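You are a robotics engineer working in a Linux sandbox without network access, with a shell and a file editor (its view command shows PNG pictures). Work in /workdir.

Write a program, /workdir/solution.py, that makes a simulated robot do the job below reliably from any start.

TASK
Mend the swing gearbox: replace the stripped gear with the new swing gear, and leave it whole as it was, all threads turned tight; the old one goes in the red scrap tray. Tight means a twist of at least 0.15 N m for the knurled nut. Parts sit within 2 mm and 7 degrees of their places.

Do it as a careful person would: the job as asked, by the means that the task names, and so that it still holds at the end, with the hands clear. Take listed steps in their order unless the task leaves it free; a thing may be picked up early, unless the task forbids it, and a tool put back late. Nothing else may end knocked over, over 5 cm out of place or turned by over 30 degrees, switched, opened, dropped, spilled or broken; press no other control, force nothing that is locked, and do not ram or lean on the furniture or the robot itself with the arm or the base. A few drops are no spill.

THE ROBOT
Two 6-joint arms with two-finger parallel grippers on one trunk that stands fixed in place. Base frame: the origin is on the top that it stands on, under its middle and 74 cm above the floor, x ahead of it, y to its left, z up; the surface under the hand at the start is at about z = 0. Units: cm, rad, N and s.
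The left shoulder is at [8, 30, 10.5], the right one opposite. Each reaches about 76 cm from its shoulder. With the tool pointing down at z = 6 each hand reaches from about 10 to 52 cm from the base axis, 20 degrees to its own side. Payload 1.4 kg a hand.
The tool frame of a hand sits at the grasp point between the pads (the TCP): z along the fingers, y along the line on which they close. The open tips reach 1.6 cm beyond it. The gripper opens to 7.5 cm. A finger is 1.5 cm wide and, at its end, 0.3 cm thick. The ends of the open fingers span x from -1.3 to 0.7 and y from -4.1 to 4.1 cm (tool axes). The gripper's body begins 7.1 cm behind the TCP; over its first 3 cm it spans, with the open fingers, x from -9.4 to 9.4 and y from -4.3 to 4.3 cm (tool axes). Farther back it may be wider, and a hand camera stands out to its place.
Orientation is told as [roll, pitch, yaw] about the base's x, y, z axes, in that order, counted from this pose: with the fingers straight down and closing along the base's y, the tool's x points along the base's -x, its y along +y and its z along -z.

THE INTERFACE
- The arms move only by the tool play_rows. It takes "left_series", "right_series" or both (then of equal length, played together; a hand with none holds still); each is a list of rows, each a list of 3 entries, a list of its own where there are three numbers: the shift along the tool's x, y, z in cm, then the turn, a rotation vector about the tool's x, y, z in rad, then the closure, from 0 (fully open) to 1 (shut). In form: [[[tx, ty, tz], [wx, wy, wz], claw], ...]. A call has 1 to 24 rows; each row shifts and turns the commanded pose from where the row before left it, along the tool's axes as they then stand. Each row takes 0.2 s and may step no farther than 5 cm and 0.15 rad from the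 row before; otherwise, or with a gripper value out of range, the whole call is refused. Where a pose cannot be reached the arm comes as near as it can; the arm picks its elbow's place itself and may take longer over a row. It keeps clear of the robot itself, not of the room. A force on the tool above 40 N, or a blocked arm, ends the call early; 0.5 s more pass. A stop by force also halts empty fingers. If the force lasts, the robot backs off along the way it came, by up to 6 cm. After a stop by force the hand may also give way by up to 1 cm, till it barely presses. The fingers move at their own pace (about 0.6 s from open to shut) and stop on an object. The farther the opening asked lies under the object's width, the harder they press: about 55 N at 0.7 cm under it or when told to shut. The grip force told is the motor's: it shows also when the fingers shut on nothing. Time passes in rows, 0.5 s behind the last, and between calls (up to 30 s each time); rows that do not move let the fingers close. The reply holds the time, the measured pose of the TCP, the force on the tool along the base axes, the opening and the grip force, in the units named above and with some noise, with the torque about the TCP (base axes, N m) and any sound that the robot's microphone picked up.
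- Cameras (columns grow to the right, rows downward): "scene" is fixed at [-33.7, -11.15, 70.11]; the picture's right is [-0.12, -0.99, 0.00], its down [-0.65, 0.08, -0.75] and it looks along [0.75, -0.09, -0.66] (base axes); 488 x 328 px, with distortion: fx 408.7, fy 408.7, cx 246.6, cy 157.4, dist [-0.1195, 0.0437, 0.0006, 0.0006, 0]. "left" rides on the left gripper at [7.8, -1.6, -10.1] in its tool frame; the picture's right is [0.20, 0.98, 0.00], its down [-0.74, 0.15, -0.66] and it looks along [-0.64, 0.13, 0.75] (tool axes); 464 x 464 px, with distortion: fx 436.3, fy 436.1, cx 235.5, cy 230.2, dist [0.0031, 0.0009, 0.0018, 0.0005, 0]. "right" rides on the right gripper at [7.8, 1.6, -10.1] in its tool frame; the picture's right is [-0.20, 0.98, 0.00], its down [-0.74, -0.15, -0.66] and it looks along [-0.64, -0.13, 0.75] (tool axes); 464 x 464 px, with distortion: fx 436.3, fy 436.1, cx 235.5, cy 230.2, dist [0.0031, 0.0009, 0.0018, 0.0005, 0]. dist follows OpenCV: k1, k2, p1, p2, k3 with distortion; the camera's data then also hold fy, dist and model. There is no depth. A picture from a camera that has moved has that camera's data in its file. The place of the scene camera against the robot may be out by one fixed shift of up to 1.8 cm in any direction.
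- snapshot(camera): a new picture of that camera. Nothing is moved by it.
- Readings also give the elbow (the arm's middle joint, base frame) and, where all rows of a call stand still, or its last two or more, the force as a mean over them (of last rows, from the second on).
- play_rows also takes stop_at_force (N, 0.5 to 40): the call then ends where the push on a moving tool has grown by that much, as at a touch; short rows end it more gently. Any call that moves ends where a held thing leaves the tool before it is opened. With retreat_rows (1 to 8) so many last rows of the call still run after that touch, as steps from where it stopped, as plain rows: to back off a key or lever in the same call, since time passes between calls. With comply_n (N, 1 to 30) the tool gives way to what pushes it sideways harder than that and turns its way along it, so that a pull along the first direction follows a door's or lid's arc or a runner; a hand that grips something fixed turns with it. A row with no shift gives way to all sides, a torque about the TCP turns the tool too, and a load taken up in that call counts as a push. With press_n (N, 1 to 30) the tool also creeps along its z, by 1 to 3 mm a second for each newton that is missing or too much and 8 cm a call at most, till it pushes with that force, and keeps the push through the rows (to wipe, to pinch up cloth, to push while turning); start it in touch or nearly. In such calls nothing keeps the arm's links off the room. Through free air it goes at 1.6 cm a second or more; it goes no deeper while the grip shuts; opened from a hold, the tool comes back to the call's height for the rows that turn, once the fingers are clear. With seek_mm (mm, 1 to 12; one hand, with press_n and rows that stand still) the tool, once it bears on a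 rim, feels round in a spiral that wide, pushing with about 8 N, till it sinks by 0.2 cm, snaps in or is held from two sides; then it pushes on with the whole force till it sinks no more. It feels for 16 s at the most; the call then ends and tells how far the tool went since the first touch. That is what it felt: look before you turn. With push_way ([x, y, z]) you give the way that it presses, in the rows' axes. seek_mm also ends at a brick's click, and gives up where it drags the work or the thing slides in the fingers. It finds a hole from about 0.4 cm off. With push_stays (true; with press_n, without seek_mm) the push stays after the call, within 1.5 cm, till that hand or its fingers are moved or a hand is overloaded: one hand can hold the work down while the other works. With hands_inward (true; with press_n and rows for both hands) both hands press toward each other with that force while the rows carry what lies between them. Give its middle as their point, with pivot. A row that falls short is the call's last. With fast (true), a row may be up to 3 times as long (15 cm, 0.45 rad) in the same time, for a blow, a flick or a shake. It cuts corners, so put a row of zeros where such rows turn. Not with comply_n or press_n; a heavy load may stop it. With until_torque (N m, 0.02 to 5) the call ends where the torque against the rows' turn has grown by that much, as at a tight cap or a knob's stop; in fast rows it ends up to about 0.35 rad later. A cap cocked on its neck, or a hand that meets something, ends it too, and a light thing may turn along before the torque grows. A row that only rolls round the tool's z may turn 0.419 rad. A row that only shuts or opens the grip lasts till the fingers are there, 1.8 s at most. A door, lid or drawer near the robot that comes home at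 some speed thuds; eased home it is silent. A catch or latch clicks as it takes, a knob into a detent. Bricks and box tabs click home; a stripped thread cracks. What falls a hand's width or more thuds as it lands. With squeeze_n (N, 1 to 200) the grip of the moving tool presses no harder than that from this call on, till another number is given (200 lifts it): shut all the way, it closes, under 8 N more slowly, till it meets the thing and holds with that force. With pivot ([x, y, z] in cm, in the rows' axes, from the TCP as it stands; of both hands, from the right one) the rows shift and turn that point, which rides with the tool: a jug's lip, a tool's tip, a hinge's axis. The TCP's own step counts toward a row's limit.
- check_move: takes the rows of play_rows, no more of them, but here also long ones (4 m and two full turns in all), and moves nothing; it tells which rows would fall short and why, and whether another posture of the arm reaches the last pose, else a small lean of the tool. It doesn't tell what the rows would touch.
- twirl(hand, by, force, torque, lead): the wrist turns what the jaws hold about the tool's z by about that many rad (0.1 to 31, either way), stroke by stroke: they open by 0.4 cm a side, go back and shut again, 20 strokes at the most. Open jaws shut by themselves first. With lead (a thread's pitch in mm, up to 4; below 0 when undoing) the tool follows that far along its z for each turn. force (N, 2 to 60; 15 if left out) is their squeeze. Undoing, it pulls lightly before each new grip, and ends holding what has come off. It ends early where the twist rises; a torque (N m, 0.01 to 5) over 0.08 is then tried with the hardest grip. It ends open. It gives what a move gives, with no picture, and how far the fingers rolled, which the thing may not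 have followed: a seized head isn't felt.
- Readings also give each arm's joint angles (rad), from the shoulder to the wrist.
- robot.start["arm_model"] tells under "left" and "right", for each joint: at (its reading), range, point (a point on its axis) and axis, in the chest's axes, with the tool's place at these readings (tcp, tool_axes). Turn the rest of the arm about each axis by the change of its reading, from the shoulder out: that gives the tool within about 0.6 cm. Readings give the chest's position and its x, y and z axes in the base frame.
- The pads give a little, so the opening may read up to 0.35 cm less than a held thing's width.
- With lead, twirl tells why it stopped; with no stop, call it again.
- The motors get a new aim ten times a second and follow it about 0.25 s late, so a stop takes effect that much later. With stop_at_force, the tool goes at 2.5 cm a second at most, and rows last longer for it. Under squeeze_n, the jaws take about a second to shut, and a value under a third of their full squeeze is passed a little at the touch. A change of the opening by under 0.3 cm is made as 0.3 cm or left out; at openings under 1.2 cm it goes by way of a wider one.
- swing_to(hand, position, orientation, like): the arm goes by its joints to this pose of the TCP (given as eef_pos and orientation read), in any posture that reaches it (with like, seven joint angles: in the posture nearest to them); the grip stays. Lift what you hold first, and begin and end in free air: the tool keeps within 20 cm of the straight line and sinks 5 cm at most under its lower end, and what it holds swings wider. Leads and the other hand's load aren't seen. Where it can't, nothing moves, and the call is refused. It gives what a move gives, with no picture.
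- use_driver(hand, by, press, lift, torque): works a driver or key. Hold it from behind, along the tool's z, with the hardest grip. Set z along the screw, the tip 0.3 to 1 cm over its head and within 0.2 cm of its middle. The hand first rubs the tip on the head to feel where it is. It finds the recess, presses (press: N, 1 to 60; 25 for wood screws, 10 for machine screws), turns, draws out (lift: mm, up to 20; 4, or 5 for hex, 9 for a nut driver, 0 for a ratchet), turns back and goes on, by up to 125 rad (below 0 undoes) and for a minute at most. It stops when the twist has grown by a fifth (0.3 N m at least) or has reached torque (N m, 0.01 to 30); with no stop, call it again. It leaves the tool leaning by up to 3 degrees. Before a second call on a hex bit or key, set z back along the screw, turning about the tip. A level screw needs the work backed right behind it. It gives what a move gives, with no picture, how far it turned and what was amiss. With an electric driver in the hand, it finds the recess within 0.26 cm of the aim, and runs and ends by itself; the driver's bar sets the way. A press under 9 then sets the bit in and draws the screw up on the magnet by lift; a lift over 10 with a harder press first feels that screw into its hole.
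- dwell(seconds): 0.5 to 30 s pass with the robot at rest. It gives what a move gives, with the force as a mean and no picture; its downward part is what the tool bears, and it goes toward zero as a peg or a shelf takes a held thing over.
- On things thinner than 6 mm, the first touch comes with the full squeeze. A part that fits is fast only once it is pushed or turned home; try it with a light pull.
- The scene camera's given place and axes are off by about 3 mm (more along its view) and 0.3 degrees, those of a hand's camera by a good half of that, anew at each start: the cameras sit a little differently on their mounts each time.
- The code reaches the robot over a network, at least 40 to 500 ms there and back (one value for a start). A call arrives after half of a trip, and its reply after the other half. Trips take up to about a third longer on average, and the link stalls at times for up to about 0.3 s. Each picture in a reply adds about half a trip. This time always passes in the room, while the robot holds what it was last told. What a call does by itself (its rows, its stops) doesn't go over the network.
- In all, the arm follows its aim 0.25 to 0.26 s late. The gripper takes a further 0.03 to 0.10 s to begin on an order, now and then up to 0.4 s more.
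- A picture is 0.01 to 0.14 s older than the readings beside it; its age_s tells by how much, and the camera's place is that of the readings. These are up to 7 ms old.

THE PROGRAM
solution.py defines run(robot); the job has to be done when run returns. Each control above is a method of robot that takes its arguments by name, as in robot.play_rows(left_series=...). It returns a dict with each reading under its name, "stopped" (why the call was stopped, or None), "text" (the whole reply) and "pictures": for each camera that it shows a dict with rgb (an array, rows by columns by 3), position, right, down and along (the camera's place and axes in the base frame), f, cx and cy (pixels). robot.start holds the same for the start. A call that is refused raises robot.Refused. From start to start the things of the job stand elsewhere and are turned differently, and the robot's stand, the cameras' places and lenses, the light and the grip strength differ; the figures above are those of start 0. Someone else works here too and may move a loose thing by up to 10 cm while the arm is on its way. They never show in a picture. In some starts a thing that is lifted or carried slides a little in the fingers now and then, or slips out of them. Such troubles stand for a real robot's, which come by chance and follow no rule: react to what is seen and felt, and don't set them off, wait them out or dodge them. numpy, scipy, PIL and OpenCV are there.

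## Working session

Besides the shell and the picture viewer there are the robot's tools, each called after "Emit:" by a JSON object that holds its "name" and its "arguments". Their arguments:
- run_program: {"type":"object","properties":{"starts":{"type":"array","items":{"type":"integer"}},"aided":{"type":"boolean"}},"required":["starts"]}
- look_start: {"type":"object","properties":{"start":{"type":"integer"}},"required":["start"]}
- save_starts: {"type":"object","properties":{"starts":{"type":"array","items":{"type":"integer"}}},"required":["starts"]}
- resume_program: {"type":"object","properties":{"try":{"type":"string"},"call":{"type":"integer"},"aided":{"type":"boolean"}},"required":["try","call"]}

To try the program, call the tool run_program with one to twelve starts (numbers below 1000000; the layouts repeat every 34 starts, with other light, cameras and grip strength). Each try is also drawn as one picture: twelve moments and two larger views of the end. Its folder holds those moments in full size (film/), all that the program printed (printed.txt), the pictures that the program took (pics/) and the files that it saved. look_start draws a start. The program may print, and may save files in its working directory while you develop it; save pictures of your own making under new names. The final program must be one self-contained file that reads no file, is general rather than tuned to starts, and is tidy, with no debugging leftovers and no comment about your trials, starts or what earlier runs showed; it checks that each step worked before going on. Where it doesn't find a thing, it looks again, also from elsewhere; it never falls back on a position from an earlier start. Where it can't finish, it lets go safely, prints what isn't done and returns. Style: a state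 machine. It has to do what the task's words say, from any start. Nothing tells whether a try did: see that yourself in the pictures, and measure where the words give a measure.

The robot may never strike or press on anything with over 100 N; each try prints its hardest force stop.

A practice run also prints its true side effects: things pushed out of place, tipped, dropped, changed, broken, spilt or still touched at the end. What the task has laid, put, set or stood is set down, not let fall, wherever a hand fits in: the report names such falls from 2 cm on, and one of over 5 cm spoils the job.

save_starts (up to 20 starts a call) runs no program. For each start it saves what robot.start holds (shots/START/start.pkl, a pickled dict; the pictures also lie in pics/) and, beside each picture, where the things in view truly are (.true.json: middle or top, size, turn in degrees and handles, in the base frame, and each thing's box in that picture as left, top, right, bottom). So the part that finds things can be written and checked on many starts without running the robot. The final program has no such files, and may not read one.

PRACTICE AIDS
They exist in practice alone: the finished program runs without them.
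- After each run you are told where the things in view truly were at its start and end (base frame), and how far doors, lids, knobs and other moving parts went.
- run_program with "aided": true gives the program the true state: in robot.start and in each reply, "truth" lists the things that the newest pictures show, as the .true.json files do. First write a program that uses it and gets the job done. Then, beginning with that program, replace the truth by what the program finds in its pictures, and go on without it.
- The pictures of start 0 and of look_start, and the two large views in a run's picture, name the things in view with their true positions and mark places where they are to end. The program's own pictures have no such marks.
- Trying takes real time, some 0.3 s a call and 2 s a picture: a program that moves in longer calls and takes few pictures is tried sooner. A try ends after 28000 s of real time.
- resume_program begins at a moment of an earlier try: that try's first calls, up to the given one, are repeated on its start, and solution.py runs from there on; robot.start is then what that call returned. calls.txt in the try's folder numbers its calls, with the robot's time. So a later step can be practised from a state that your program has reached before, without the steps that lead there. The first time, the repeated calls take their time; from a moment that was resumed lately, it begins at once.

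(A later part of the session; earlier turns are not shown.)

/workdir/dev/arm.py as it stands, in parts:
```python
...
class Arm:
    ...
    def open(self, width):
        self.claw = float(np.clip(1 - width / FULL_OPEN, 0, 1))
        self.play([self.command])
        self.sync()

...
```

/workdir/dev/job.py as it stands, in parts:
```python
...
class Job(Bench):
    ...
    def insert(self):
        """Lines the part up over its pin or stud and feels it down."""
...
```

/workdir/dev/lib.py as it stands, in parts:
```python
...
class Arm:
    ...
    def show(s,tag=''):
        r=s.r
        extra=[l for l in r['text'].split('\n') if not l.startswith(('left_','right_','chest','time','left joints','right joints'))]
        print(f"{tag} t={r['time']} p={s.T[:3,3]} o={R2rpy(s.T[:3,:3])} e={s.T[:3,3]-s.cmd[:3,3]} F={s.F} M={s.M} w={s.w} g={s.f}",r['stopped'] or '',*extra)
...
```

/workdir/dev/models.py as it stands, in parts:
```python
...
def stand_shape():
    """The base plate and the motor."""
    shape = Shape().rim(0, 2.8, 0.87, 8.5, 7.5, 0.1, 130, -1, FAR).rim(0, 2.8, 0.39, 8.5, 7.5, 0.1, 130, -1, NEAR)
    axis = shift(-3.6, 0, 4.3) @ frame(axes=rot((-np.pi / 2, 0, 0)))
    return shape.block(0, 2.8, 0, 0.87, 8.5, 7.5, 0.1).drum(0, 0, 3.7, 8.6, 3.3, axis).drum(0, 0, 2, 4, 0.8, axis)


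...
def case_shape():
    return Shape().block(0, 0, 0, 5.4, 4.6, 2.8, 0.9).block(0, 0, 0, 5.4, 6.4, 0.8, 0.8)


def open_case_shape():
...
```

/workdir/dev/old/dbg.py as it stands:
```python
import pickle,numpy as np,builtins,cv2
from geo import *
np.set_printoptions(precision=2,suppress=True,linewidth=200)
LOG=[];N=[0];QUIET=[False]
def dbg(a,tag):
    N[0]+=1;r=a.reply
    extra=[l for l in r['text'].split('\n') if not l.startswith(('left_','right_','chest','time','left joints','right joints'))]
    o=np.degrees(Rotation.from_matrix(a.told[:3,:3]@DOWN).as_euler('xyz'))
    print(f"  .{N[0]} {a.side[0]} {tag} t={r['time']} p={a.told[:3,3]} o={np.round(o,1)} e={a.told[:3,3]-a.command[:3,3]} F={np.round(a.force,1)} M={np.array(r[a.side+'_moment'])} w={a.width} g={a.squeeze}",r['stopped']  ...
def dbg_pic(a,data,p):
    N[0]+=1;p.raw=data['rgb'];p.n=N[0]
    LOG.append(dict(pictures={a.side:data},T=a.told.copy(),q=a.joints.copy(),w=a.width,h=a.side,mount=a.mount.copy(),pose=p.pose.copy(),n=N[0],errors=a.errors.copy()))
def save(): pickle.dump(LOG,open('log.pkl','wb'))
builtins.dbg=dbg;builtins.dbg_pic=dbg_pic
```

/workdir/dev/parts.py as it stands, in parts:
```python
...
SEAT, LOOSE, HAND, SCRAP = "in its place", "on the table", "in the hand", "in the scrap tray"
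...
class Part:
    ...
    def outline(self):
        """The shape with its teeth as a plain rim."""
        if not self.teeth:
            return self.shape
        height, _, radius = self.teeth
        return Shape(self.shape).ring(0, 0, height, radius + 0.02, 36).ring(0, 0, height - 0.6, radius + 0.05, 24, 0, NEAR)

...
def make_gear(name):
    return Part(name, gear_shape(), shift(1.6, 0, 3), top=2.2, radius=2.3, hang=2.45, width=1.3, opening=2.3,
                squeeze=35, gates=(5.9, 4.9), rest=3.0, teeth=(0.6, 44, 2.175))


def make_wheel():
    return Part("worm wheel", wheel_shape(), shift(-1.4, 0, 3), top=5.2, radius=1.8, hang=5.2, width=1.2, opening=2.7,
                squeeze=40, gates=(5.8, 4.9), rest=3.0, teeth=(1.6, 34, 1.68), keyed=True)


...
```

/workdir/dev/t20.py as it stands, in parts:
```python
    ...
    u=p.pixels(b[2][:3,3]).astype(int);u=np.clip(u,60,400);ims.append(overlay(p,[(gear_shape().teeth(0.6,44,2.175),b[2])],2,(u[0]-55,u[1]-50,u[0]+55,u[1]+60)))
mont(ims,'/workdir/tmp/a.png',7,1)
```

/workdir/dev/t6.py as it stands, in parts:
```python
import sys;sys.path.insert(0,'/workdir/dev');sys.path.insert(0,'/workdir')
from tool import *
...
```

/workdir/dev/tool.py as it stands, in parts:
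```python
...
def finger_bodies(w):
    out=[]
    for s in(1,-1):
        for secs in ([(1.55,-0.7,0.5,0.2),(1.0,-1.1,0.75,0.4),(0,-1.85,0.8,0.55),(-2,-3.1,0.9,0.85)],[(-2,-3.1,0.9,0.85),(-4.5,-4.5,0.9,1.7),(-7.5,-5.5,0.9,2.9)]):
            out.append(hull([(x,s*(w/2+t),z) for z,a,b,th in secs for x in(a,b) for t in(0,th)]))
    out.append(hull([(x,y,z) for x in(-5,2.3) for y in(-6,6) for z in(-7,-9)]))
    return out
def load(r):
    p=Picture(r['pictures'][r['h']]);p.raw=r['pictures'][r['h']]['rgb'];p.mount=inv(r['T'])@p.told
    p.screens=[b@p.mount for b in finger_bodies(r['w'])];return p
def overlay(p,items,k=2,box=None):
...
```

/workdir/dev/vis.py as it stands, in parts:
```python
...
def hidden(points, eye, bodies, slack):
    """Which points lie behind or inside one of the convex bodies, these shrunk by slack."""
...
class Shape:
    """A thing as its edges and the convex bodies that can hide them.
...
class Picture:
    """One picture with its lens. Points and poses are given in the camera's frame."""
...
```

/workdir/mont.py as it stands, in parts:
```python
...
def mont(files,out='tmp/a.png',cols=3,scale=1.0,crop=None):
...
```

```bash
cd /workdir && cat dev/job.py; ls runs/021*; cat dev/tool.py mont.py
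```

```text
from bench import *

# ---------------------------------------------------------------- the job


class Job(Bench):
    """A state machine. Each state is a method that returns the next state."""

    def __init__(self, robot):
        super().__init__(robot)
        first, second = self.nuts
        self.steps = [(first, LOOSE), (second, LOOSE), (self.cover, LOOSE), (self.wheel, LOOSE),
                      (self.old_gear, SCRAP), (self.new_gear, SEAT), (self.wheel, SEAT), (self.cover, SEAT),
                      (second, SEAT), (first, SEAT)]
        self.failures = 0

    @property
    def part(self):
        return self.steps[0][0]

    def run(self, state=None):
        state = state or self.survey
        while state:
            dbg_state(self, state)
            try:
                state = state()
            except (Trouble, self.robot.Refused) as trouble:
                print(f"{state.__name__}: {trouble}")
                dbg_log('TROUBLE', trouble)
                self.failures += 1
                state = None if state == self.give_up else self.recover if self.failures < 8 else self.give_up

    # Helpers

    def sight(self, part):
        """Looks, and finds again what the hand is about to take or to fill."""
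        picture = self.look()
        found = self.sight_box(picture, part.at != LOOSE)
        if part.at == LOOSE:
            found = self.sight_loose(picture, part)
        elif part.at == SEAT and part.threaded and found:
            found = self.sight_seated(picture, part, 0.25)
        if not found:
            raise Trouble(f"the {part.name if part.at != HAND else 'gearbox'} is not where it was")

    def line_up(self, part, goal, within):
        """Brings the hand to a pose that follows what the camera shows."""
        for _ in range(4):
            self.arm.settle(goal(), 0.7 * within)
            before = goal()
            self.sight(part)
            if norm(goal()[:3, 3] - before[:3, 3]) > 1.0:
                raise Trouble("the work has moved")
            miss = self.arm.pose[:3, 3] - goal()[:3, 3]
            dbg_log('line_up', miss, np.degrees(gap(self.arm.pose, goal())[3:]))
            if norm(miss * (1, 1, 0.5)) < within:
                return

    def best(self, choices, width, part, rise):
        """Of (cost, tool poses, choice), the cheapest choice whose poses have room and lie in reach."""
        bodies_free = []
        for cost, tools, choice in sorted(choices, key=lambda entry: entry[0]):
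            if len(bodies_free) < 6 and all(self.arm.reaches(tool) and self.arm.reaches(shift(z=rise) @ tool) for tool in tools):
                room = min(self.room(tool, width, part) for tool in tools)
                if room > 0.05:
                    bodies_free.append((cost - 2 * min(room, 0.5), choice))
        return min(bodies_free, key=lambda entry: entry[0])[1] if bodies_free else None

    def awkward(self, tool, at_box):
        """What a tool pose costs: for its roll, and at the gearbox for facing away from it."""
        toward = apply(self.box, (-1, 2, 0))[:2] - tool[:2, 3]
        return 0.5 * self.arm.stance(tool)[0] ** 2 + at_box * 0.1 * float(tool[:2, 0] @ toward)

    def stroke_ends(self, nut):
        """The least and the greatest roll at which the hand can hold the nut on its stud."""
        place = apply(self.box, nut.seat[:3, 3] + (nut.hang + 0.4) * UP)
        rolls = np.arange(-2.1, 2.11, 0.05)
        free = "".join("x" if all(self.arm.reaches(self.arm.facing(place + z * UP, roll)) for z in (-0.4, 0.5))
                       else " " for roll in rolls)
        longest = max(free.split(), key=len, default="")
        if len(longest) < 20:
            raise Trouble(f"the {nut.name} is out of reach")
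        return rolls[free.index(longest) + 1], rolls[free.index(longest) + len(longest) - 2]

    def on_nut(self, nut, roll):
        return self.arm.facing(self.where(nut)[:3, 3] + nut.hang * UP, roll)

    def roll_to(self, nut, roll, step, lead=0.0, **options):
        """Rolls the hand about the nut's stud."""
        angle = roll - self.arm.stance(self.arm.true(self.arm.command))[0]
        return self.arm.turn(self.where(nut)[:3, 3], angle, step, lead * angle / (2 * np.pi), **options)

    def regrip(self, nut, roll):
        """Lets the nut go, swings the hand back round it and measures how high it now is."""
        self.arm.open(nut.opening)
        self.roll_to(nut, roll, 0.36)
        self.sight(nut)
        self.arm.settle(self.on_nut(nut, roll), 0.08, 4)

    def squeeze(self, part, force):
        self.arm.shut(force)
        if not 0.5 * part.width < self.arm.width < part.width + 0.35:
            raise Trouble(f"the fingers have not closed on the {part.name}")

    def let_go(self, part, at):
        """Opens the fingers and draws them up clear of the part."""
        pose = self.where(part)
        part.at, part.pose = at, shift(*pose[:3, 3]) @ spin(heading(pose))
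        if at == SEAT:
            part.pose = shift(z=(inv(self.box) @ pose)[2, 3] - part.seat[2, 3]) @ part.seat
        self.arm.open(part.opening)
        self.arm.rise(part.top + 2.4 - part.hang)

    # States

    def survey(self):
        """Draws both hands in and looks round for the gearbox and the trays."""
        def study(picture):
            self.note_trays(picture)
            if self.box_share < 0.7:
                seen, share = self.find_box(picture)
                if share > self.box_share:
                    self.box, self.box_share = picture.pose @ seen, share
            return self.box is not None and len(self.trays) == 2

        for arm in self.arms:
            arm.travel(arm.lookout(-0.2))
        found = study(Picture(self.robot.snapshot(camera="scene")["pictures"]["scene"]))
        for bearings in BEARINGS:
            for self.arm in self.arms:
                if not found:
                    found = any(study(picture) for picture in self.sweep(bearings))
                    self.arm.travel(self.arm.lookout(-0.2))
        if not found:
            raise Trouble("the gearbox or a tray is not to be seen")
        self.box = shift(*self.box[:2, 3]) @ spin(heading(self.box))
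        self.arm = min(self.arms, key=lambda arm: max(arm.chain.range(self.box[:3, 3]) + 22,
                                                      *map(arm.chain.range, self.trays.values())))
        return self.calibrate

    def calibrate(self):
        """Learns the working arm's errors on the gearbox, then maps the table with it."""
        self.view_box((0.0, 0.9, -0.9))
        inward = self.arm.chain.bearing(self.box[:3, 3]) * (-1 if self.arm.side == "left" else 1)
        for picture in self.sweep(np.clip(inward + np.radians([60, 40, 20, 0, -20, -40, -60]), -0.6, 1.5)):
            self.sight_box(picture, False)
            self.note_trays(picture)
        dbg_plan(self)
        return self.approach

    def next_step(self):
        self.steps.pop(0)
        self.failures = 0
        return self.approach if self.steps else self.inspect

    def approach(self):
        """Finds the step's part."""
        part = self.part
        if part.at == LOOSE:
            self.arm.open(FULL_OPEN)
            if part.pose is None:
                part.pose = shift(*self.view_tray(BLUE) + 0.4 * UP)
            self.view_loose(part)
        return self.grasp

    def grasp(self):
        """Brings the open fingers round the part, by sight."""
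        part = self.part
        lift = max(part.gates) - part.seat[2, 3]
        if part.threaded and part.at == SEAT:
            roll = self.stroke_ends(part)[self.steps[0][1] == SEAT]
            hold = inv(self.where(part)) @ self.on_nut(part, roll)
        else:
            choices = []
            for hold, cost in part.holds():
                tools = [self.where(part) @ hold] + [self.box @ part.seat @ hold] * (part.keyed and part.at == LOOSE)
                choices.append((cost + sum(self.awkward(tool, part.at == SEAT) for tool in tools), tools, hold))
            hold = self.best(choices, part.opening, part, max(lift, 2.5))
            if hold is None:
                raise Trouble(f"the {part.name} is out of reach")

        def goal(height):
            return shift(z=height) @ self.where(part) @ hold

        hover = part.top + 2.3 - part.hang
        self.arm.open(part.opening)
        height = self.carry_height() if part.at == SEAT else goal(hover)[2, 3] + 2
        self.arm.travel(self.arm.above(goal(0), height), self.carry_height())
        self.sight(part)
        self.arm.travel(goal(hover))
        self.line_up(part, lambda: goal(hover), 0.15)
        if self.arm.lower(goal(0.1), 0.6):
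            raise Trouble(f"the fingers have met the {part.name}")
        self.line_up(part, lambda: goal(0), 0.09)
        if part.threaded and part.at == SEAT:
            return self.screw if self.steps[0][1] == SEAT else self.unscrew
        self.squeeze(part, part.squeeze)
        return self.lift

    def unscrew(self):
        """Turns the nut back, stroke by stroke, till it follows a light pull."""
        nut = self.part
        low, high = self.stroke_ends(nut)
        for stroke in range(int(75 / (high - low))):
            fast = nut.pose[2, 3] > nut.seat[2, 3] + 0.06
            self.squeeze(nut, nut.squeeze if fast else 60)
            self.roll_to(nut, high, 0.28 if fast else 0.13, PITCH)
            if nut.pose[2, 3] > nut.rest - 0.15 or stroke * (high - low) > 36:
                self.arm.sync()
                rise = self.arm.rise(0.6)
                dbg_log('pull %.2f' % rise)
                if rise > 0.25:
                    nut.pose = shift(z=rise) @ nut.pose
                    return self.lift
                self.arm.rise(-0.6)
            self.regrip(nut, low)
        raise Trouble(f"the {nut.name} does not come off")

    def lift(self):
        """Draws the part straight up and sees how it lies in the hand."""
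        part = self.part
        start = self.where(part)
        way = max(part.gates) - part.pose[2, 3] + 0.2 if part.at == SEAT else 2.0
        self.grip, self.grip_share = inv(self.arm.pose) @ start, 0.0
        part.at, part.pose = HAND, self.grip
        self.arm.sync()
        if self.arm.rise(way, 0.5) < way - 0.8:
            raise Trouble(f"the {part.name} does not come free")
        self.look()
        return {LOOSE: self.put_aside, SCRAP: self.scrap, SEAT: self.insert}[self.steps[0][1]]

    def put_aside(self):
        """Stands the part on bare table."""
        part = self.part
        for spot in self.spots(part):
            tool = spot @ inv(part.pose)
            if self.arm.reaches(tool) and self.arm.reaches(shift(z=4) @ tool) and self.room(tool, part.opening, part) > 0.45:
                break
        else:
            raise Trouble(f"there is no room for the {part.name}")
        dbg_log('spot', spot[:3, 3], np.degrees(self.arm.stance(tool)))
        self.arm.travel(shift(z=3.5) @ tool, self.carry_height())
        self.sight_box(self.look(), False)
        if not self.bare(spot, part):
            raise Trouble(f"the place for the {part.name} is no longer bare")
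        self.arm.settle(shift(z=1.0) @ spot @ inv(part.pose), 0.15)
        if not self.arm.lower(shift(z=-1.0) @ spot @ inv(part.pose)):
            raise Trouble(f"the {part.name} has not met the table")
        self.let_go(part, LOOSE)
        if not self.sight_loose(self.look(), part, 4):
            raise Trouble(f"the {part.name} does not stand where it was put")
        return self.next_step if self.steps[0][1] == LOOSE else self.approach

    def scrap(self):
        """Sets the stripped gear down in the red tray."""
        part = self.part
        middle = self.view_tray(RED)
        inward = apply(spin(self.arm.chain.bearing(middle)), (-1, 0, 0))
        place = middle + inward * np.clip(self.arm.chain.range(middle) - 50, 0, 1.5)
        tool = self.arm.reachable(place + (part.hang + 4.4) * UP)
        self.arm.travel(tool, self.carry_height())
        picture = self.look()
        seen = picture.colours(grid(middle + 0.4 * UP, 3.5, 0.5))
        if (seen == WOOD).sum() > 0.1 * (seen == RED).sum() or not (seen == RED).any():
            raise Trouble("the red tray is not under the hand")
        self.arm.move(shift(z=-2.2) @ tool)
        if not self.arm.lower(shift(z=-5.5) @ tool):
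            raise Trouble("the stripped gear has not met the tray's floor")
        self.let_go(part, SCRAP)
        self.arm.open(FULL_OPEN)
        seen = self.look().colours(grid(part.pose[:3, 3] * (1, 1, 0) + UP, 4.0, 0.5))
        dbg_log('scrap', np.bincount(seen, minlength=5))
        if (seen == RED).sum() < 30 or np.isin(seen, (WOOD, OTHER)).sum() < 20:
            part.at = LOOSE
            raise Trouble("the stripped gear is not seen in the red tray")
        return self.next_step

    def insert(self):
        """Lines the part up over its pin or stud and feels it down."""
        part = self.part
        choices = []
        for turn in [0.0] if part.keyed else np.arange(24) * np.pi / 12:
            tool = self.box @ part.seat @ spin(turn) @ inv(part.pose)
            ahead = part.threaded * (self.arm.stance(tool)[0] < 0.2)
            choices.append((self.awkward(tool, True) + 5 * ahead, [tool], turn))
        turn = self.best(choices, part.opening, part, max(part.gates) - part.seat[2, 3])
        if turn is None:
            self.failures += 1
            return self.put_aside

        def goal(height):
            return self.box @ shift(z=height - part.seat[2, 3]) @ part.seat @ spin(turn) @ inv(part.pose)

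        def proud():
            return (inv(self.box) @ self.where(part))[2, 3] - part.rest

        self.arm.travel(self.arm.above(goal(part.gates[0]), self.carry_height()), self.carry_height())
        self.sight(part)
        self.arm.travel(goal(part.gates[0] + 0.4))
        for gate in part.gates:
            if gate != part.gates[0] and self.arm.lower(goal(gate)):
                break
            self.line_up(part, lambda: goal(gate), 0.05)
        for radius in (0.15, 0.25, 0.35, 0.45, None):
            self.arm.lower(goal(part.rest - 0.6))
            dbg_log('proud %.2f' % proud(), (inv(self.box) @ self.where(part))[:3, 3])
            if proud() < 0.2:
                break
            if radius is None:
                raise Trouble(f"the {part.name} does not go in")
            self.arm.wiggle(self.where(part)[:3, 3], radius)
        if part.threaded:
            part.at, part.pose = SEAT, shift(z=part.rest - part.seat[2, 3]) @ part.seat
            self.roll_to(part, self.stroke_ends(part)[0], 0.13)
            self.regrip(part, self.stroke_ends(part)[1])
            return self.screw
        self.let_go(part, SEAT)
        return self.check_seat

    def check_seat(self):
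        """Sees that the part lies right down in its place."""
        part = self.part
        part.pose = shift(z=0.06) @ part.seat
        self.view_box()
        picture = self.look()
        if not (self.sight_box(picture, True) and self.sight_seated(picture, part, 0.6)):
            raise Trouble(f"the {part.name} is not seen in its place")
        if part.pose[2, 3] > part.seat[2, 3] + 0.18:
            raise Trouble(f"the {part.name} stands proud")
        part.pose = part.seat
        return self.next_step

    def screw(self):
        """Runs the nut down its stud with a light grip."""
        nut = self.part
        low, high = self.stroke_ends(nut)
        for _ in range(int(60 / (high - low))):
            if nut.pose[2, 3] < nut.seat[2, 3] + 0.06:
                return self.tighten
            self.squeeze(nut, 20)
            self.roll_to(nut, low, 0.28, PITCH)
            self.regrip(nut, high)
        raise Trouble(f"the {nut.name} does not run down")

    def tighten(self):
        """Turns the nut with a hard grip till the twist stops the hand, twice running."""
        nut = self.part
        low, high = self.stroke_ends(nut)
        stops = 0
        for torque in (0.25, 0.25, 0.25, 0.25, 0.22, 0.22, 0.18, 0.18):
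            self.squeeze(nut, 55)
            stopped = self.roll_to(nut, low, 0.08, PITCH, until_torque=torque)
            turned = high - self.arm.stance(self.arm.pose)[0]
            dbg_log('tighten', torque, stopped, 'turned %.2f' % turned, self.arm.reply['text'].split(chr(10))[0])
            stops = stops + 1 if stopped and "torque" in stopped and (not stops or turned < 1.0) else 0
            if stops == 2:
                self.arm.open(nut.opening)
                self.arm.rise(2.0)
                return self.next_step
            self.regrip(nut, high)
        raise Trouble(f"the {nut.name} does not come tight")

    def inspect(self):
        """Looks the mended gearbox over and draws the hand clear."""
        self.arm.open(FULL_OPEN)
        self.view_box()
        picture = self.look()
        self.sight_box(picture, True)
        for part in self.nuts + [self.cover]:
            if not self.sight_seated(picture, part, 0.3) or part.pose[2, 3] > part.seat[2, 3] + 0.2:
                print(f"The {part.name} does not look right down in its place.")
        self.arm.travel(self.arm.lookout(0), self.carry_height())
        print("The gearbox is mended.")
        return None

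    def recover(self):
        """Gets the hand clear after a step has failed, and takes that step up again."""
        if self.box is None or self.arm is None or len(self.trays) < 2:
            return self.survey
        if not self.arm.errors.any():
            return self.calibrate
        return self.give_up

    def give_up(self):
        for part, goal in self.steps:
            print(f"Not done: the {part.name} {goal}.")
        return None


def run(robot):
    Job(robot).run()
runs/021_start68:
calls.txt
film
film.png
log.pkl
log.txt
pics
plan.png
printed.txt
solution.py
states.pkl

runs/021_start71:
calls.txt
film
film.png
log.pkl
log.txt
pics
plan.png
printed.txt
solution.py
states.pkl

runs/021_start77:
calls.txt
film
film.png
log.pkl
log.txt
pics
plan.png
printed.txt
solution.py
states.pkl
import pickle,glob,json,os
from vis import *
np.set_printoptions(precision=3,suppress=True,linewidth=170)
def snaps(run): return [r for r in pickle.load(open(glob.glob(f'/workdir/runs/{run:03d}_*/log.pkl')[0],'rb')) if 'T' in r]
def finger_bodies(w):
    out=[]
    for s in(1,-1):
        for secs in ([(1.55,-0.7,0.5,0.2),(1.0,-1.1,0.75,0.4),(0,-1.85,0.8,0.55),(-2,-3.1,0.9,0.85)],[(-2,-3.1,0.9,0.85),(-4.5,-4.5,0.9,1.7),(-7.5,-5.5,0.9,2.9)]):
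            out.append(hull([(x,s*(w/2+t),z) for z,a,b,th in secs for x in(a,b) for t in(0,th)]))
    out.append(hull([(x,y,z) for x in(-5,2.3) for y in(-6,6) for z in(-7,-9)]))
    return out
def load(r):
    p=Picture(r['pictures'][r['h']]);p.raw=r['pictures'][r['h']]['rgb'];p.mount=inv(r['T'])@p.told
    p.screens=[b@p.mount for b in finger_bodies(r['w'])];return p
def overlay(p,items,k=2,box=None):
    im=cv2.resize(p.raw[...,::-1].copy(),None,fx=k,fy=k,interpolation=cv2.INTER_CUBIC)
    for shape,T in items:
        P,W,S,_=p.in_view(shape,T)
        if not len(P): continue
        px,n,_=p.normals(apply(T,P),W@T[:3,:3].T);o,c=p.offsets(px,n,S,3)
        for u,oo,cc in zip(px,o,c):
            col=(0,255,0) if abs(oo)<0.8 and cc>0.3 else (0,0,255)
            cv2.circle(im,tuple(np.round(((u+0.5)*k-0.5)*8).astype(int)),8,col,-1,cv2.LINE_AA,3)
    return im if box is None else im[box[1]*k:box[3]*k,box[0]*k:box[2]*k]
def rect(p,T,z,x0=-8,x1=8,y0=-4,y1=4,k=50,gamma=1):
    X,Y=np.meshgrid(np.arange(x0,x1,1/k),-np.arange(-y1,-y0,1/k))
    uv=p.pixels(apply(T,np.stack([X,Y,X*0+z],-1))).astype(np.float32)
    im=cv2.remap((255*(p.raw[...,::-1]/255.)**gamma).astype(np.uint8),uv[...,0],uv[...,1],cv2.INTER_CUBIC)
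    for i in range(y1-y0): im[i*k,::4]=(0,255,255) if i==y1 else (0,160,0)
    for i in range(x1-x0): im[::4,i*k]=(0,255,255) if i==-x0 else (0,160,0)
    return im
def bundle(make,par,free,views,reaches=(5,3,2,2),sig=0.3,doubt=[1,1,1,.1,.1,.1]):
    """views: list of [picture,pose,(key)]; make(par,key)->Shape"""
    par=dict(par);p0=dict(par)
    for reach in reaches:
        keys={v[2] for v in views}
        base={k:make(par,k) for k in keys};pert={k:[make({**par,f:par[f]+1e-3},k) for f in free] for k in keys}
        H=np.eye(len(free))/sig**2;g=-np.array([par[f]-p0[f] for f in free])/sig**2;back=[]
        for v in views:
            p,T,key=v[:3];E=v[3] if len(v)>3 else T;T,sh=p.fit(base[key],T,E,doubt,(reach,reach));v[1]=T
            P,W,S,keep=p.in_view(base[key],T);px,n,_=p.normals(apply(T,P),W@T[:3,:3].T);o,c=p.offsets(px,n,S,reach)
            eye=inv(T)[:3,3]
            def d(Q): return ((p.pixels(Q)-px)*n).sum(1)
            A=np.stack([d(apply(T@nudge(1e-4*a),P))/1e-4 for a in np.eye(6)],1)
            def pts(m):
                Q=m.seen_from(eye)[0];return Q[keep] if len(Q)==len(keep) else P
            B=np.stack([d(apply(T,pts(m)))/1e-3 for m in pert[key]],1)
            w=0.3*c/(1+(o/(reach/2.5))**2)**2
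            AA=np.linalg.inv(A.T@(A*w[:,None])+np.diag(1/np.array(doubt)**2));AB=A.T@(B*w[:,None])
            H+=B.T@(B*w[:,None])-AB.T@AA@AB;g+=B.T@(w*o)-AB.T@AA@(A.T@(w*o)-gap(E,T)/np.array(doubt)**2);back.append((AA,AB,sh))
        dx=np.linalg.solve(H,g)
        for f,x in zip(free,dx): par[f]+=x
        for v,(AA,AB,_) in zip(views,back): v[1]=v[1]@nudge(-AA@AB@dx)
    sd=np.sqrt(np.diag(np.linalg.inv(H)))
    print(', '.join(f'{f}={par[f]:.3f}'+(f'(+-{s:.2f})' if s>0.02 else '') for f,s in zip(free,sd)));print('share',np.array([b[2] for b in back]))
    return par
import sys,cv2,numpy as np,os
def mont(files,out='tmp/a.png',cols=3,scale=1.0,crop=None):
    ims=[]
    for f in files:
        im=cv2.imread(f) if isinstance(f,str) else f
        if crop: im=im[crop[1]:crop[3],crop[0]:crop[2]]
        im=cv2.resize(im,None,fx=scale,fy=scale,interpolation=cv2.INTER_CUBIC)
        if isinstance(f,str): cv2.putText(im,os.path.basename(f)[:-4],(3,14),0,0.45,(0,255,255),1)
        ims.append(im)
    H=max(i.shape[0] for i in ims);W=max(i.shape[1] for i in ims)
    ims=[cv2.copyMakeBorder(i,0,H-i.shape[0],0,W-i.shape[1],0) for i in ims]
    cols=min(cols,len(ims))
    while len(ims)%cols: ims.append(ims[0]*0)
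    cv2.imwrite(out,np.vstack([np.hstack(ims[r:r+cols]) for r in range(0,len(ims),cols)]))
if __name__=='__main__':
    mont(sys.argv[3:],cols=int(sys.argv[1]),scale=float(sys.argv[2]))
```

```bash
cd /workdir && grep -n "==\|TROUBLE" runs/021_start68/log.txt; grep -n "" runs/021_start68/log.txt | tail -45 | cut -c1-260
```

```text
1:== survey first nut (call 0, t=0)
7:== calibrate first nut (call 2, t=5.2)
26:== approach first nut (call 22, t=34.0)
27:== grasp first nut (call 22, t=34.0)
56:== unscrew first nut (call 43, t=52.9)
88:TROUBLE the fingers have not closed on the first nut
89:== recover first nut (call 71, t=98.8)
90:== give_up first nut (call 71, t=98.8)
46:  #38 box 0.85 d=[ 0.11 -0.01  0.01] [-0.   0.1 -0.2] z=-0.01 tilt=0.2 
47:  #38 first nut place 0.81 [ 5.6  -0.    6.28] [-0.  0.] -0
48:line_up [-0.01  0.13  0.02] [ 0.21 -0.07  0.4 ]
49:    .39 r1  t=50.7 p=[ 32.13 -21.18   8.28] s=[-117.   -2.    0.] e=[ 0.13 -0.14 -0.04] F=[-1.  1. -0.] Mz=-0.02 w=3.28 g=0.0 
50:    .40 r1  t=51.4 p=[ 32.16 -21.19   8.28] s=[-118.   -2.    0.] e=[ 0.15 -0.11  0.03] F=[0. 1. 0.] Mz=-0.03 w=3.28 g=0.1 
51:    .41 r1  t=52.2 p=[ 32.22 -21.26   8.25] s=[-118.   -2.    0.] e=[ 0.23 -0.15  0.08] F=[0. 1. 0.] Mz=0.01 w=3.28 g=0.0 
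52:    .42 r1  t=52.9 p=[ 32.16 -21.25   8.18] s=[-118.   -2.    0.] e=[ 0.23 -0.17  0.05] F=[-1.  1.  1.] Mz=-0.03 w=3.28 g=0.1 
53:  #43 box 0.85 d=[ 0.01  0.   -0.01] [-0.1 -0.  -0.1] z=-0.02 tilt=0.2 
54:  #43 first nut place 0.75 [ 5.6  -0.    6.28] [-0.  0.] -0
55:line_up [ 0.02 -0.02  0.  ] [ 0.13 -0.01 -0.03]
56:== unscrew first nut (call 43, t=52.9)
57:    .44 r1 {'squeeze_n': 60} t=54.2 p=[ 32.15 -21.2    8.18] s=[-118.   -2.    0.] e=[ 0.22 -0.12  0.05] F=[-0.  1.  1.] Mz=0.07 w=2.13 g=55.3 
58:    .45 r24 {'fast': False} t=59.6 p=[ 32.33 -21.43   8.38] s=[59. -2.  0.] e=[-0.11  0.16  0.11] F=[1. 1. 1.] Mz=-0.02 w=2.11 g=55.1 
59:    .46 r8 {'fast': False} t=61.7 p=[ 32.32 -21.41   8.3 ] s=[118.  -2.  -0.] e=[-0.16 -0.07  0.14] F=[ 0. -0.  1.] Mz=-0.07 w=2.11 g=54.8 
60:    .47 r1  t=62.7 p=[ 32.55 -21.31   8.28] s=[118.  -1.  -0.] e=[0.07 0.03 0.12] F=[0. 0. 1.] Mz=-0.02 w=3.3 g=0.0 
61:    .48 r12 {'fast': True} t=65.8 p=[ 31.97 -21.2    8.21] s=[-117.   -2.    1.] e=[ 0.11 -0.16 -0.06] F=[-0. -0. -2.] Mz=0.05 w=3.3 g=0.0 
62:  #49 box 0.86 d=[-0.13 -0.04  0.03] [-0.   0.   0.2] z=0.01 tilt=0.2 
63:  #49 first nut place 0.77 [ 5.6  -0.    6.32] [-0.  0.] -0
64:    .50 r1  t=66.8 p=[ 32.03 -21.2    8.2 ] s=[-118.   -2.    1.] e=[ 0.1  -0.21 -0.1 ] F=[ 0. -1. -0.] Mz=0.0 w=3.3 g=0.1 
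65:    .51 r1  t=67.5 p=[ 32.   -21.16   8.21] s=[-118.   -2.    1.] e=[ 0.04 -0.19 -0.12] F=[ 0. -1. -1.] Mz=0.0 w=3.3 g=0.0 
66:    .52 r1 {'squeeze_n': 60} t=68.5 p=[ 32.13 -21.05   8.27] s=[-118.   -1.    0.] e=[ 0.16  0.   -0.03] F=[ 2. -0.  1.] Mz=-0.01 w=2.17 g=54.8 
67:    .53 r24 {'fast': False} t=73.9 p=[ 32.22 -21.41   8.51] s=[59. -2. -0.] e=[-0.02  0.01  0.06] F=[ 1. -0. -0.] Mz=-0.02 w=2.17 g=54.7 
68:    .54 r8 {'fast': False} t=76.0 p=[ 32.35 -21.41   8.37] s=[117.  -2.  -1.] e=[ 0.07 -0.1   0.03] F=[-0.  0.  1.] Mz=-0.11 w=2.17 g=55.2 
69:    .55 r1  t=77.0 p=[ 32.35 -21.32   8.43] s=[117.  -2.  -1.] e=[ 0.07 -0.01  0.09] F=[-0.  0. -0.] Mz=-0.03 w=3.28 g=0.0 
70:    .56 r12 {'fast': True} t=80.2 p=[ 32.27 -21.03   8.45] s=[-117.   -1.    0.] e=[0.26 0.03 0.1 ] F=[-0.  0. -0.] Mz=0.03 w=3.28 g=0.0 
71:  #57 box 0.85 d=[-0.    0.06 -0.  ] [-0.  0.  0.] z=0.00 tilt=0.2 
72:  #57 first nut place 0.80 [ 5.6  -0.    6.38] [-0. -0.] -0
73:    .58 r1  t=81.1 p=[ 32.16 -21.08   8.43] s=[-117.   -2.    0.] e=[0.21 0.02 0.14] F=[ 0. -1. -0.] Mz=0.0 w=3.28 g=0.1 
74:    .59 r1  t=81.9 p=[ 32.16 -21.08   8.4 ] s=[-117.   -2.    0.] e=[0.17 0.01 0.14] F=[0. 1. 0.] Mz=0.02 w=3.28 g=0.1 
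75:    .60 r1  t=82.6 p=[ 32.14 -21.13   8.37] s=[-118.   -2.    0.] e=[ 0.13 -0.03  0.14] F=[ 0. -0. -1.] Mz=0.02 w=3.28 g=0.0 
76:    .61 r1  t=83.4 p=[ 31.97 -21.09   8.19] s=[-118.   -2.    0.] e=[-0.14 -0.04 -0.1 ] F=[-1.  0. -0.] Mz=0.05 w=3.28 g=0.1 
77:    .62 r1 {'squeeze_n': 25} t=84.7 p=[ 32.11 -21.03   8.16] s=[-118.   -1.    0.] e=[-0.    0.02 -0.13] F=[ 2.  1. -0.] Mz=0.01 w=2.15 g=20.3 
78:    .63 r15 {'fast': True} t=88.3 p=[ 32.33 -21.44   8.25] s=[118.  -2.  -1.] e=[ 0.08 -0.11 -0.08] F=[3. 1. 1.] Mz=-0.04 w=2.13 g=27.6 
79:    .64 r1  t=89.2 p=[ 32.29 -21.4    8.2 ] s=[118.  -2.  -1.] e=[ 0.04 -0.07 -0.13] F=[ 2. -0.  0.] Mz=-0.01 w=3.33 g=0.1 
80:    .65 r12 {'fast': True} t=92.2 p=[ 29.22 -20.14   8.55] s=[-120.   -6.    5.] e=[-2.91  0.87  0.2 ] F=[-2.  4.  4.] Mz=0.06 w=3.29 g=0.1 
81:  #66 box 0.82 d=[ 0.33  0.1  -0.06] [ 0.4 -0.4  0. ] z=-0.05 tilt=0.3 
82:  #66 first nut place 0.69 [ 5.59 -0.03  6.52] [-0.  -0.1] 0
83:    .67 r3  t=93.5 p=[ 29.36 -20.22   8.54] s=[-120.   -6.    5.] e=[-2.96  1.07  0.13] F=[-9.  5.  5.] Mz=-0.03 w=3.24 g=0.0 
84:    .68 r3  t=94.7 p=[ 29.44 -20.7    8.49] s=[-118.   -7.    4.] e=[-2.74  0.63  0.04] F=[-12.   7.   2.] Mz=0.08 w=3.22 g=0.1 
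85:    .69 r3  t=95.9 p=[ 29.59 -20.77   8.46] s=[-118.   -6.    4.] e=[-2.6   0.66  0.06] F=[-18.   7.   4.] Mz=0.06 w=3.19 g=0.0 
86:    .70 r3  t=97.0 p=[ 30.65 -21.94   8.41] s=[-116.   -5.   -0.] e=[-1.58 -0.5   0.01] F=[-13.   4.  10.] Mz=0.22 w=3.19 g=0.1 
87:    .71 r1 {'squeeze_n': 25} t=98.8 p=[ 40.79 -24.13   9.95] s=[-115.   15.  -10.] e=[ 8.56 -2.69  1.55] F=[-1. -0. -0.] Mz=0.02 w=0.04 g=0.0 
88:TROUBLE the fingers have not closed on the first nut
89:== recover first nut (call 71, t=98.8)
90:== give_up first nut (call 71, t=98.8)
```

```bash
cd /workdir && python3 -c "
import pickle,numpy as np
np.set_printoptions(precision=3,suppress=True,linewidth=200)
s=pickle.load(open('shots/0/start.pkl','rb'))
for k,v in s['arm_model']['right'].items(): print(k,np.array(v))
"; tail -12 runs/021_start71/log.txt | cut -c1-220; tail -12 runs/021_start77/log.txt | cut -c1-400
```

```text
at [0.007 0.461 0.    1.276 1.436 1.567 0.006]
range [[-2.583  3.019]
 [-1.536  2.059]
 [ 0.     0.   ]
 [ 0.035  3.054]
 [-1.536  1.536]
 [ 0.035  3.107]
 [-2.059  2.059]]
point [[  6.   -30.    -4.09]
 [  8.   -29.98   0.  ]
 [  8.   -29.98   0.  ]
 [ 19.74 -29.91  23.65]
 [ 44.89 -29.74  25.52]
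 [ 48.6  -29.72  18.  ]
 [ 44.54 -29.73  14.6 ]]
axis [[ 0.     0.     1.   ]
 [-0.007  1.     0.   ]
 [ 0.     0.     0.   ]
 [-0.007  1.     0.   ]
 [-0.007  1.     0.   ]
 [-1.    -0.007  0.032]
 [-0.032  0.003 -1.   ]]
slides [False False False False False False False]
tcp [ 39.73 -29.69   1.64]
tool_axes [[-1.    -0.001  0.032]
 [-0.     1.     0.003]
 [-0.032  0.003 -1.   ]]
    .124 l1  t=198.6 p=[35.15 12.36  8.4 ] s=[-115.   -3.   -2.] e=[ 0.11 -0.06 -0.02] F=[-1. -0. -0.] Mz=0.04 w=3.33 g=0.0 
    .125 l1 {'squeeze_n': 25} t=200.1 p=[35.12 12.35  8.42] s=[-115.   -3.   -2.] e=[ 0.08 -0.07 -0.  ] F=[-2. -0.  0.] Mz=0.01 w=2.2 g=21.1 
    .126 l15 {'fast': True} t=204.0 p=[35.32 11.81  8.7 ] s=[118.  -3.  -3.] e=[-0.12 -0.1  -0.06] F=[ 2. -1. -0.] Mz=-0.02 w=2.2 g=21.3 
    .127 l1  t=204.9 p=[35.19 11.8   9.09] s=[118.  -3.  -3.] e=[-0.25 -0.11 -0.27] F=[-1.  0. -2.] Mz=0.0 w=2.2 g=21.1 
pull 0.39
== lift first nut (call 127, t=204.9)
    .128 l2  t=206.1 p=[35.31 11.81  9.83] s=[118.  -3.  -3.] e=[-0.08 -0.12 -0.15] F=[ 0. -1.  0.] Mz=-0.01 w=2.2 g=21.6 
  #129 first nut hand 0.70 [ 0.07 -0.    1.99] [-3.8 -0.2] 9
== put_aside first nut (call 129, t=206.1)
TROUBLE there is no room for the first nut
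== recover first nut (call 129, t=206.1)
== give_up first nut (call 129, t=206.1)
== lift worm wheel (call 288, t=473.2)
    .289 r7  t=475.4 p=[18.29 -5.34 11.47] s=[-13.   2.   1.] e=[-0.11 -0.07 -0.08] F=[-1. -0. -2.] Mz=-0.03 w=1.2 g=35.0 
  #290 worm wheel hand 0.48 [ 0.08 -0.01  5.24] [-0.2  0.3] -63
== put_aside worm wheel (call 290, t=475.4)
spot [  3. -12.   0.] [68.59 -0.23  0.3 ]
    .291 r24  t=482.8 p=[  3.53 -10.69  15.46] s=[60.  1.  2.] e=[-0.19  0.2   0.06] F=[-1.  1. -0.] Mz=-0.03 w=1.2 g=35.0 
    .292 r6  t=484.8 p=[  2.24 -11.31   9.18] s=[67.  2.  2.] e=[-0.14  0.1   0.24] F=[0. 0. 0.] Mz=-0.03 w=1.2 g=34.3 
  #293 worm wheel hand 0.81 [ 0.08 -0.02  5.24] [-0.3  0.4] -63
    .294 r3  t=486.3 p=[  2.24 -11.32   9.18] s=[67.  2.  2.] e=[-0.14  0.08  2.74] F=[-0. -0.  1.] Mz=0.02 w=1.2 g=35.3  right hand out of reach, approached as far as the arm can: row 1 (row 1: the arm would meet the robot's body; short by 0.9 cm and 0.0 rad)
TROUBLE the right arm was stopped: out of reach
== recover worm wheel (call 294, t=486.3)
== give_up worm wheel (call 294, t=486.3)
```

```bash
cd /workdir && cat > dev/show.py <<'EOF'
"""python3 dev/show.py run_folder n1 n2 ... [-k scale] [-o] : logged pictures with their fits"""
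import sys,pickle,glob
sys.path.insert(0,'/workdir/dev');sys.path.insert(0,'/workdir')
import dbg
from parts import *
from tool import overlay
from mont import mont
def recs(run): return {r['n']:r for r in pickle.load(open(glob.glob(f'/workdir/runs/{run}*/log.pkl')[0],'rb'))}
def pic(r):
    raw=cv2.imdecode(r['png'],1);p=Picture({**r['data'],'rgb':raw});p.raw=raw;p.pose=r['pose']
    p.screens=[b@r['mount'] for b in finger_bodies(r['w'])];return p
SH={'nut':nut_shape,'cover':cover_shape,'wheel':lambda:make_wheel().outline(),'gear':lambda:make_gear('').outline()}
if __name__=='__main__':
    a=sys.argv[1:];k=1;plain='-p' in a
    if plain: a.remove('-p')
    if '-k' in a: i=a.index('-k');k=int(a[i+1]);del a[i:i+2]
    R=recs(a[0]);ims=[]
    for n in a[1:]:
        r=R[min(R,key=lambda m:abs(m-int(n)))];p=pic(r);items=[]
        for f in ([] if plain else r['fits']):
            if f[0]=='box':
                shut=any(q[0]=='cover' and q[1]==SEAT for q in f[2])
                items.append((Shape(stand_shape(),case_shape() if shut else open_case_shape()),f[1]))
            else: items.append((SH[f[0].split()[-1]](),f[1]))
        im=overlay(p,items,k);cv2.putText(im,f"{r['n']} {r['state']}",(3,14),0,0.45,(0,255,255),1);ims.append(im)
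    mont(ims,out='/workdir/tmp/a.png',cols=3 if k==1 else 2)
EOF
python3 dev/show.py 021_start68 57 66 -p
```

```text
(no output)
```

View /workdir/tmp/a.png

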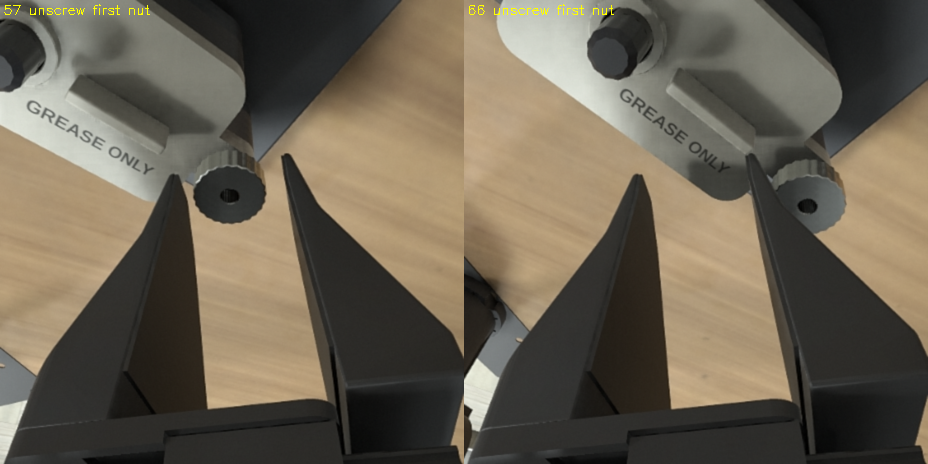

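```bash
cd /workdir && python3 dev/show.py 021_start71 122 129 -k 2 && cp tmp/a.png tmp/b.png && python3 mont.py 3 0.8 runs/021_start68/plan.png runs/021_start71/plan.png runs/021_start77/plan.png; grep -n "#1[0-9][0-9]" runs/021_start71/log.txt | tail -8
```

```text
127:  #106 box 0.81 d=[ 0.02  0.06 -0.02] [ 0.1 -0.  -0.2] z=-0.01 tilt=0.0 
128:  #106 first nut place 0.85 [ 5.6  -0.    6.68] [-0.  0.] -0
137:  #114 box 0.84 d=[ 0.08 -0.01  0.05] [-0.   0.1 -0.2] z=0.03 tilt=0.1 
138:  #114 first nut place 0.84 [ 5.6  -0.    6.73] [0. 0.] -0
147:  #122 box 0.79 d=[-0.1   0.03 -0.04] [ 0.  -0.   0.1] z=-0.01 tilt=0.1 
148:  #122 first nut place 0.76 [5.61 0.02 6.74] [0.  0.1] -0
157:  #129 first nut hand 0.70 [ 0.07 -0.    1.99] [-3.8 -0.2] 9
```

View /workdir/tmp/b.png

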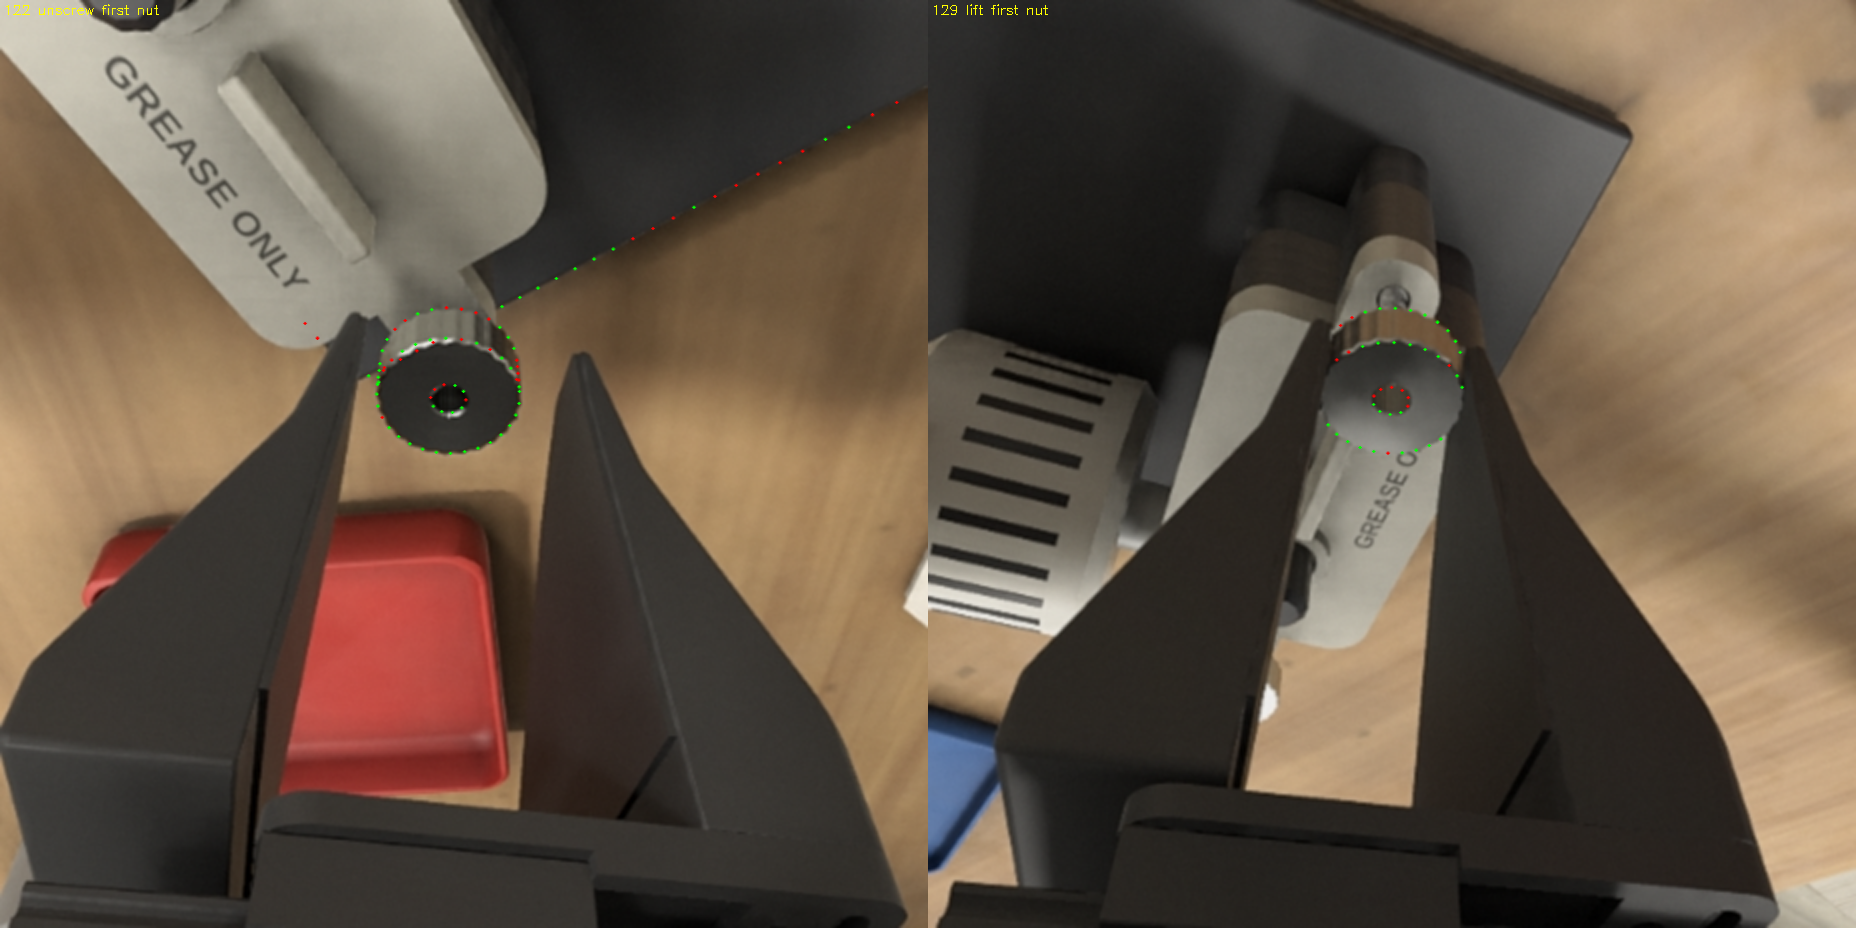

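View /workdir/tmp/a.png

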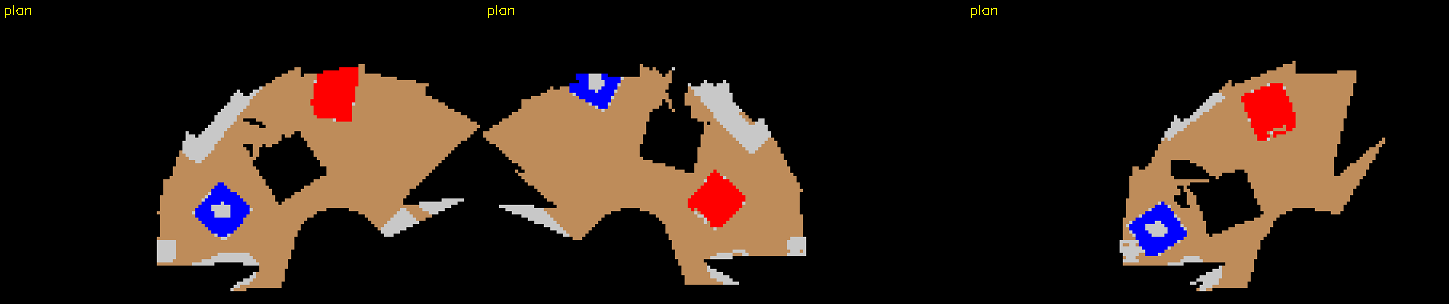

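```bash
cd /workdir && cat > dev/t22.py <<'EOF'
from show import *
R=recs('021_start71');ims=[]
for n in (12,122,129):
    r=R[min(R,key=lambda m:abs(m-n))];p=pic(r)
    u,v=np.meshgrid(np.arange(464),np.arange(464))
    rays=np.c_[(np.c_[u.ravel(),v.ravel()]-p.centre)/p.focal,np.ones(u.size)]
    h=hidden(40*rays,np.zeros(3),p.screens,-0.3).reshape(u.shape)
    im=p.raw[...,::-1].copy();im=(255*(im/255.)**0.6).astype(np.uint8);im[h]=im[h]*0.6+np.array([0,100,0]);ims.append(im)
mont(ims,out='/workdir/tmp/a.png')
EOF
cd dev && python3 t22.py
```

```text
(no output)
```

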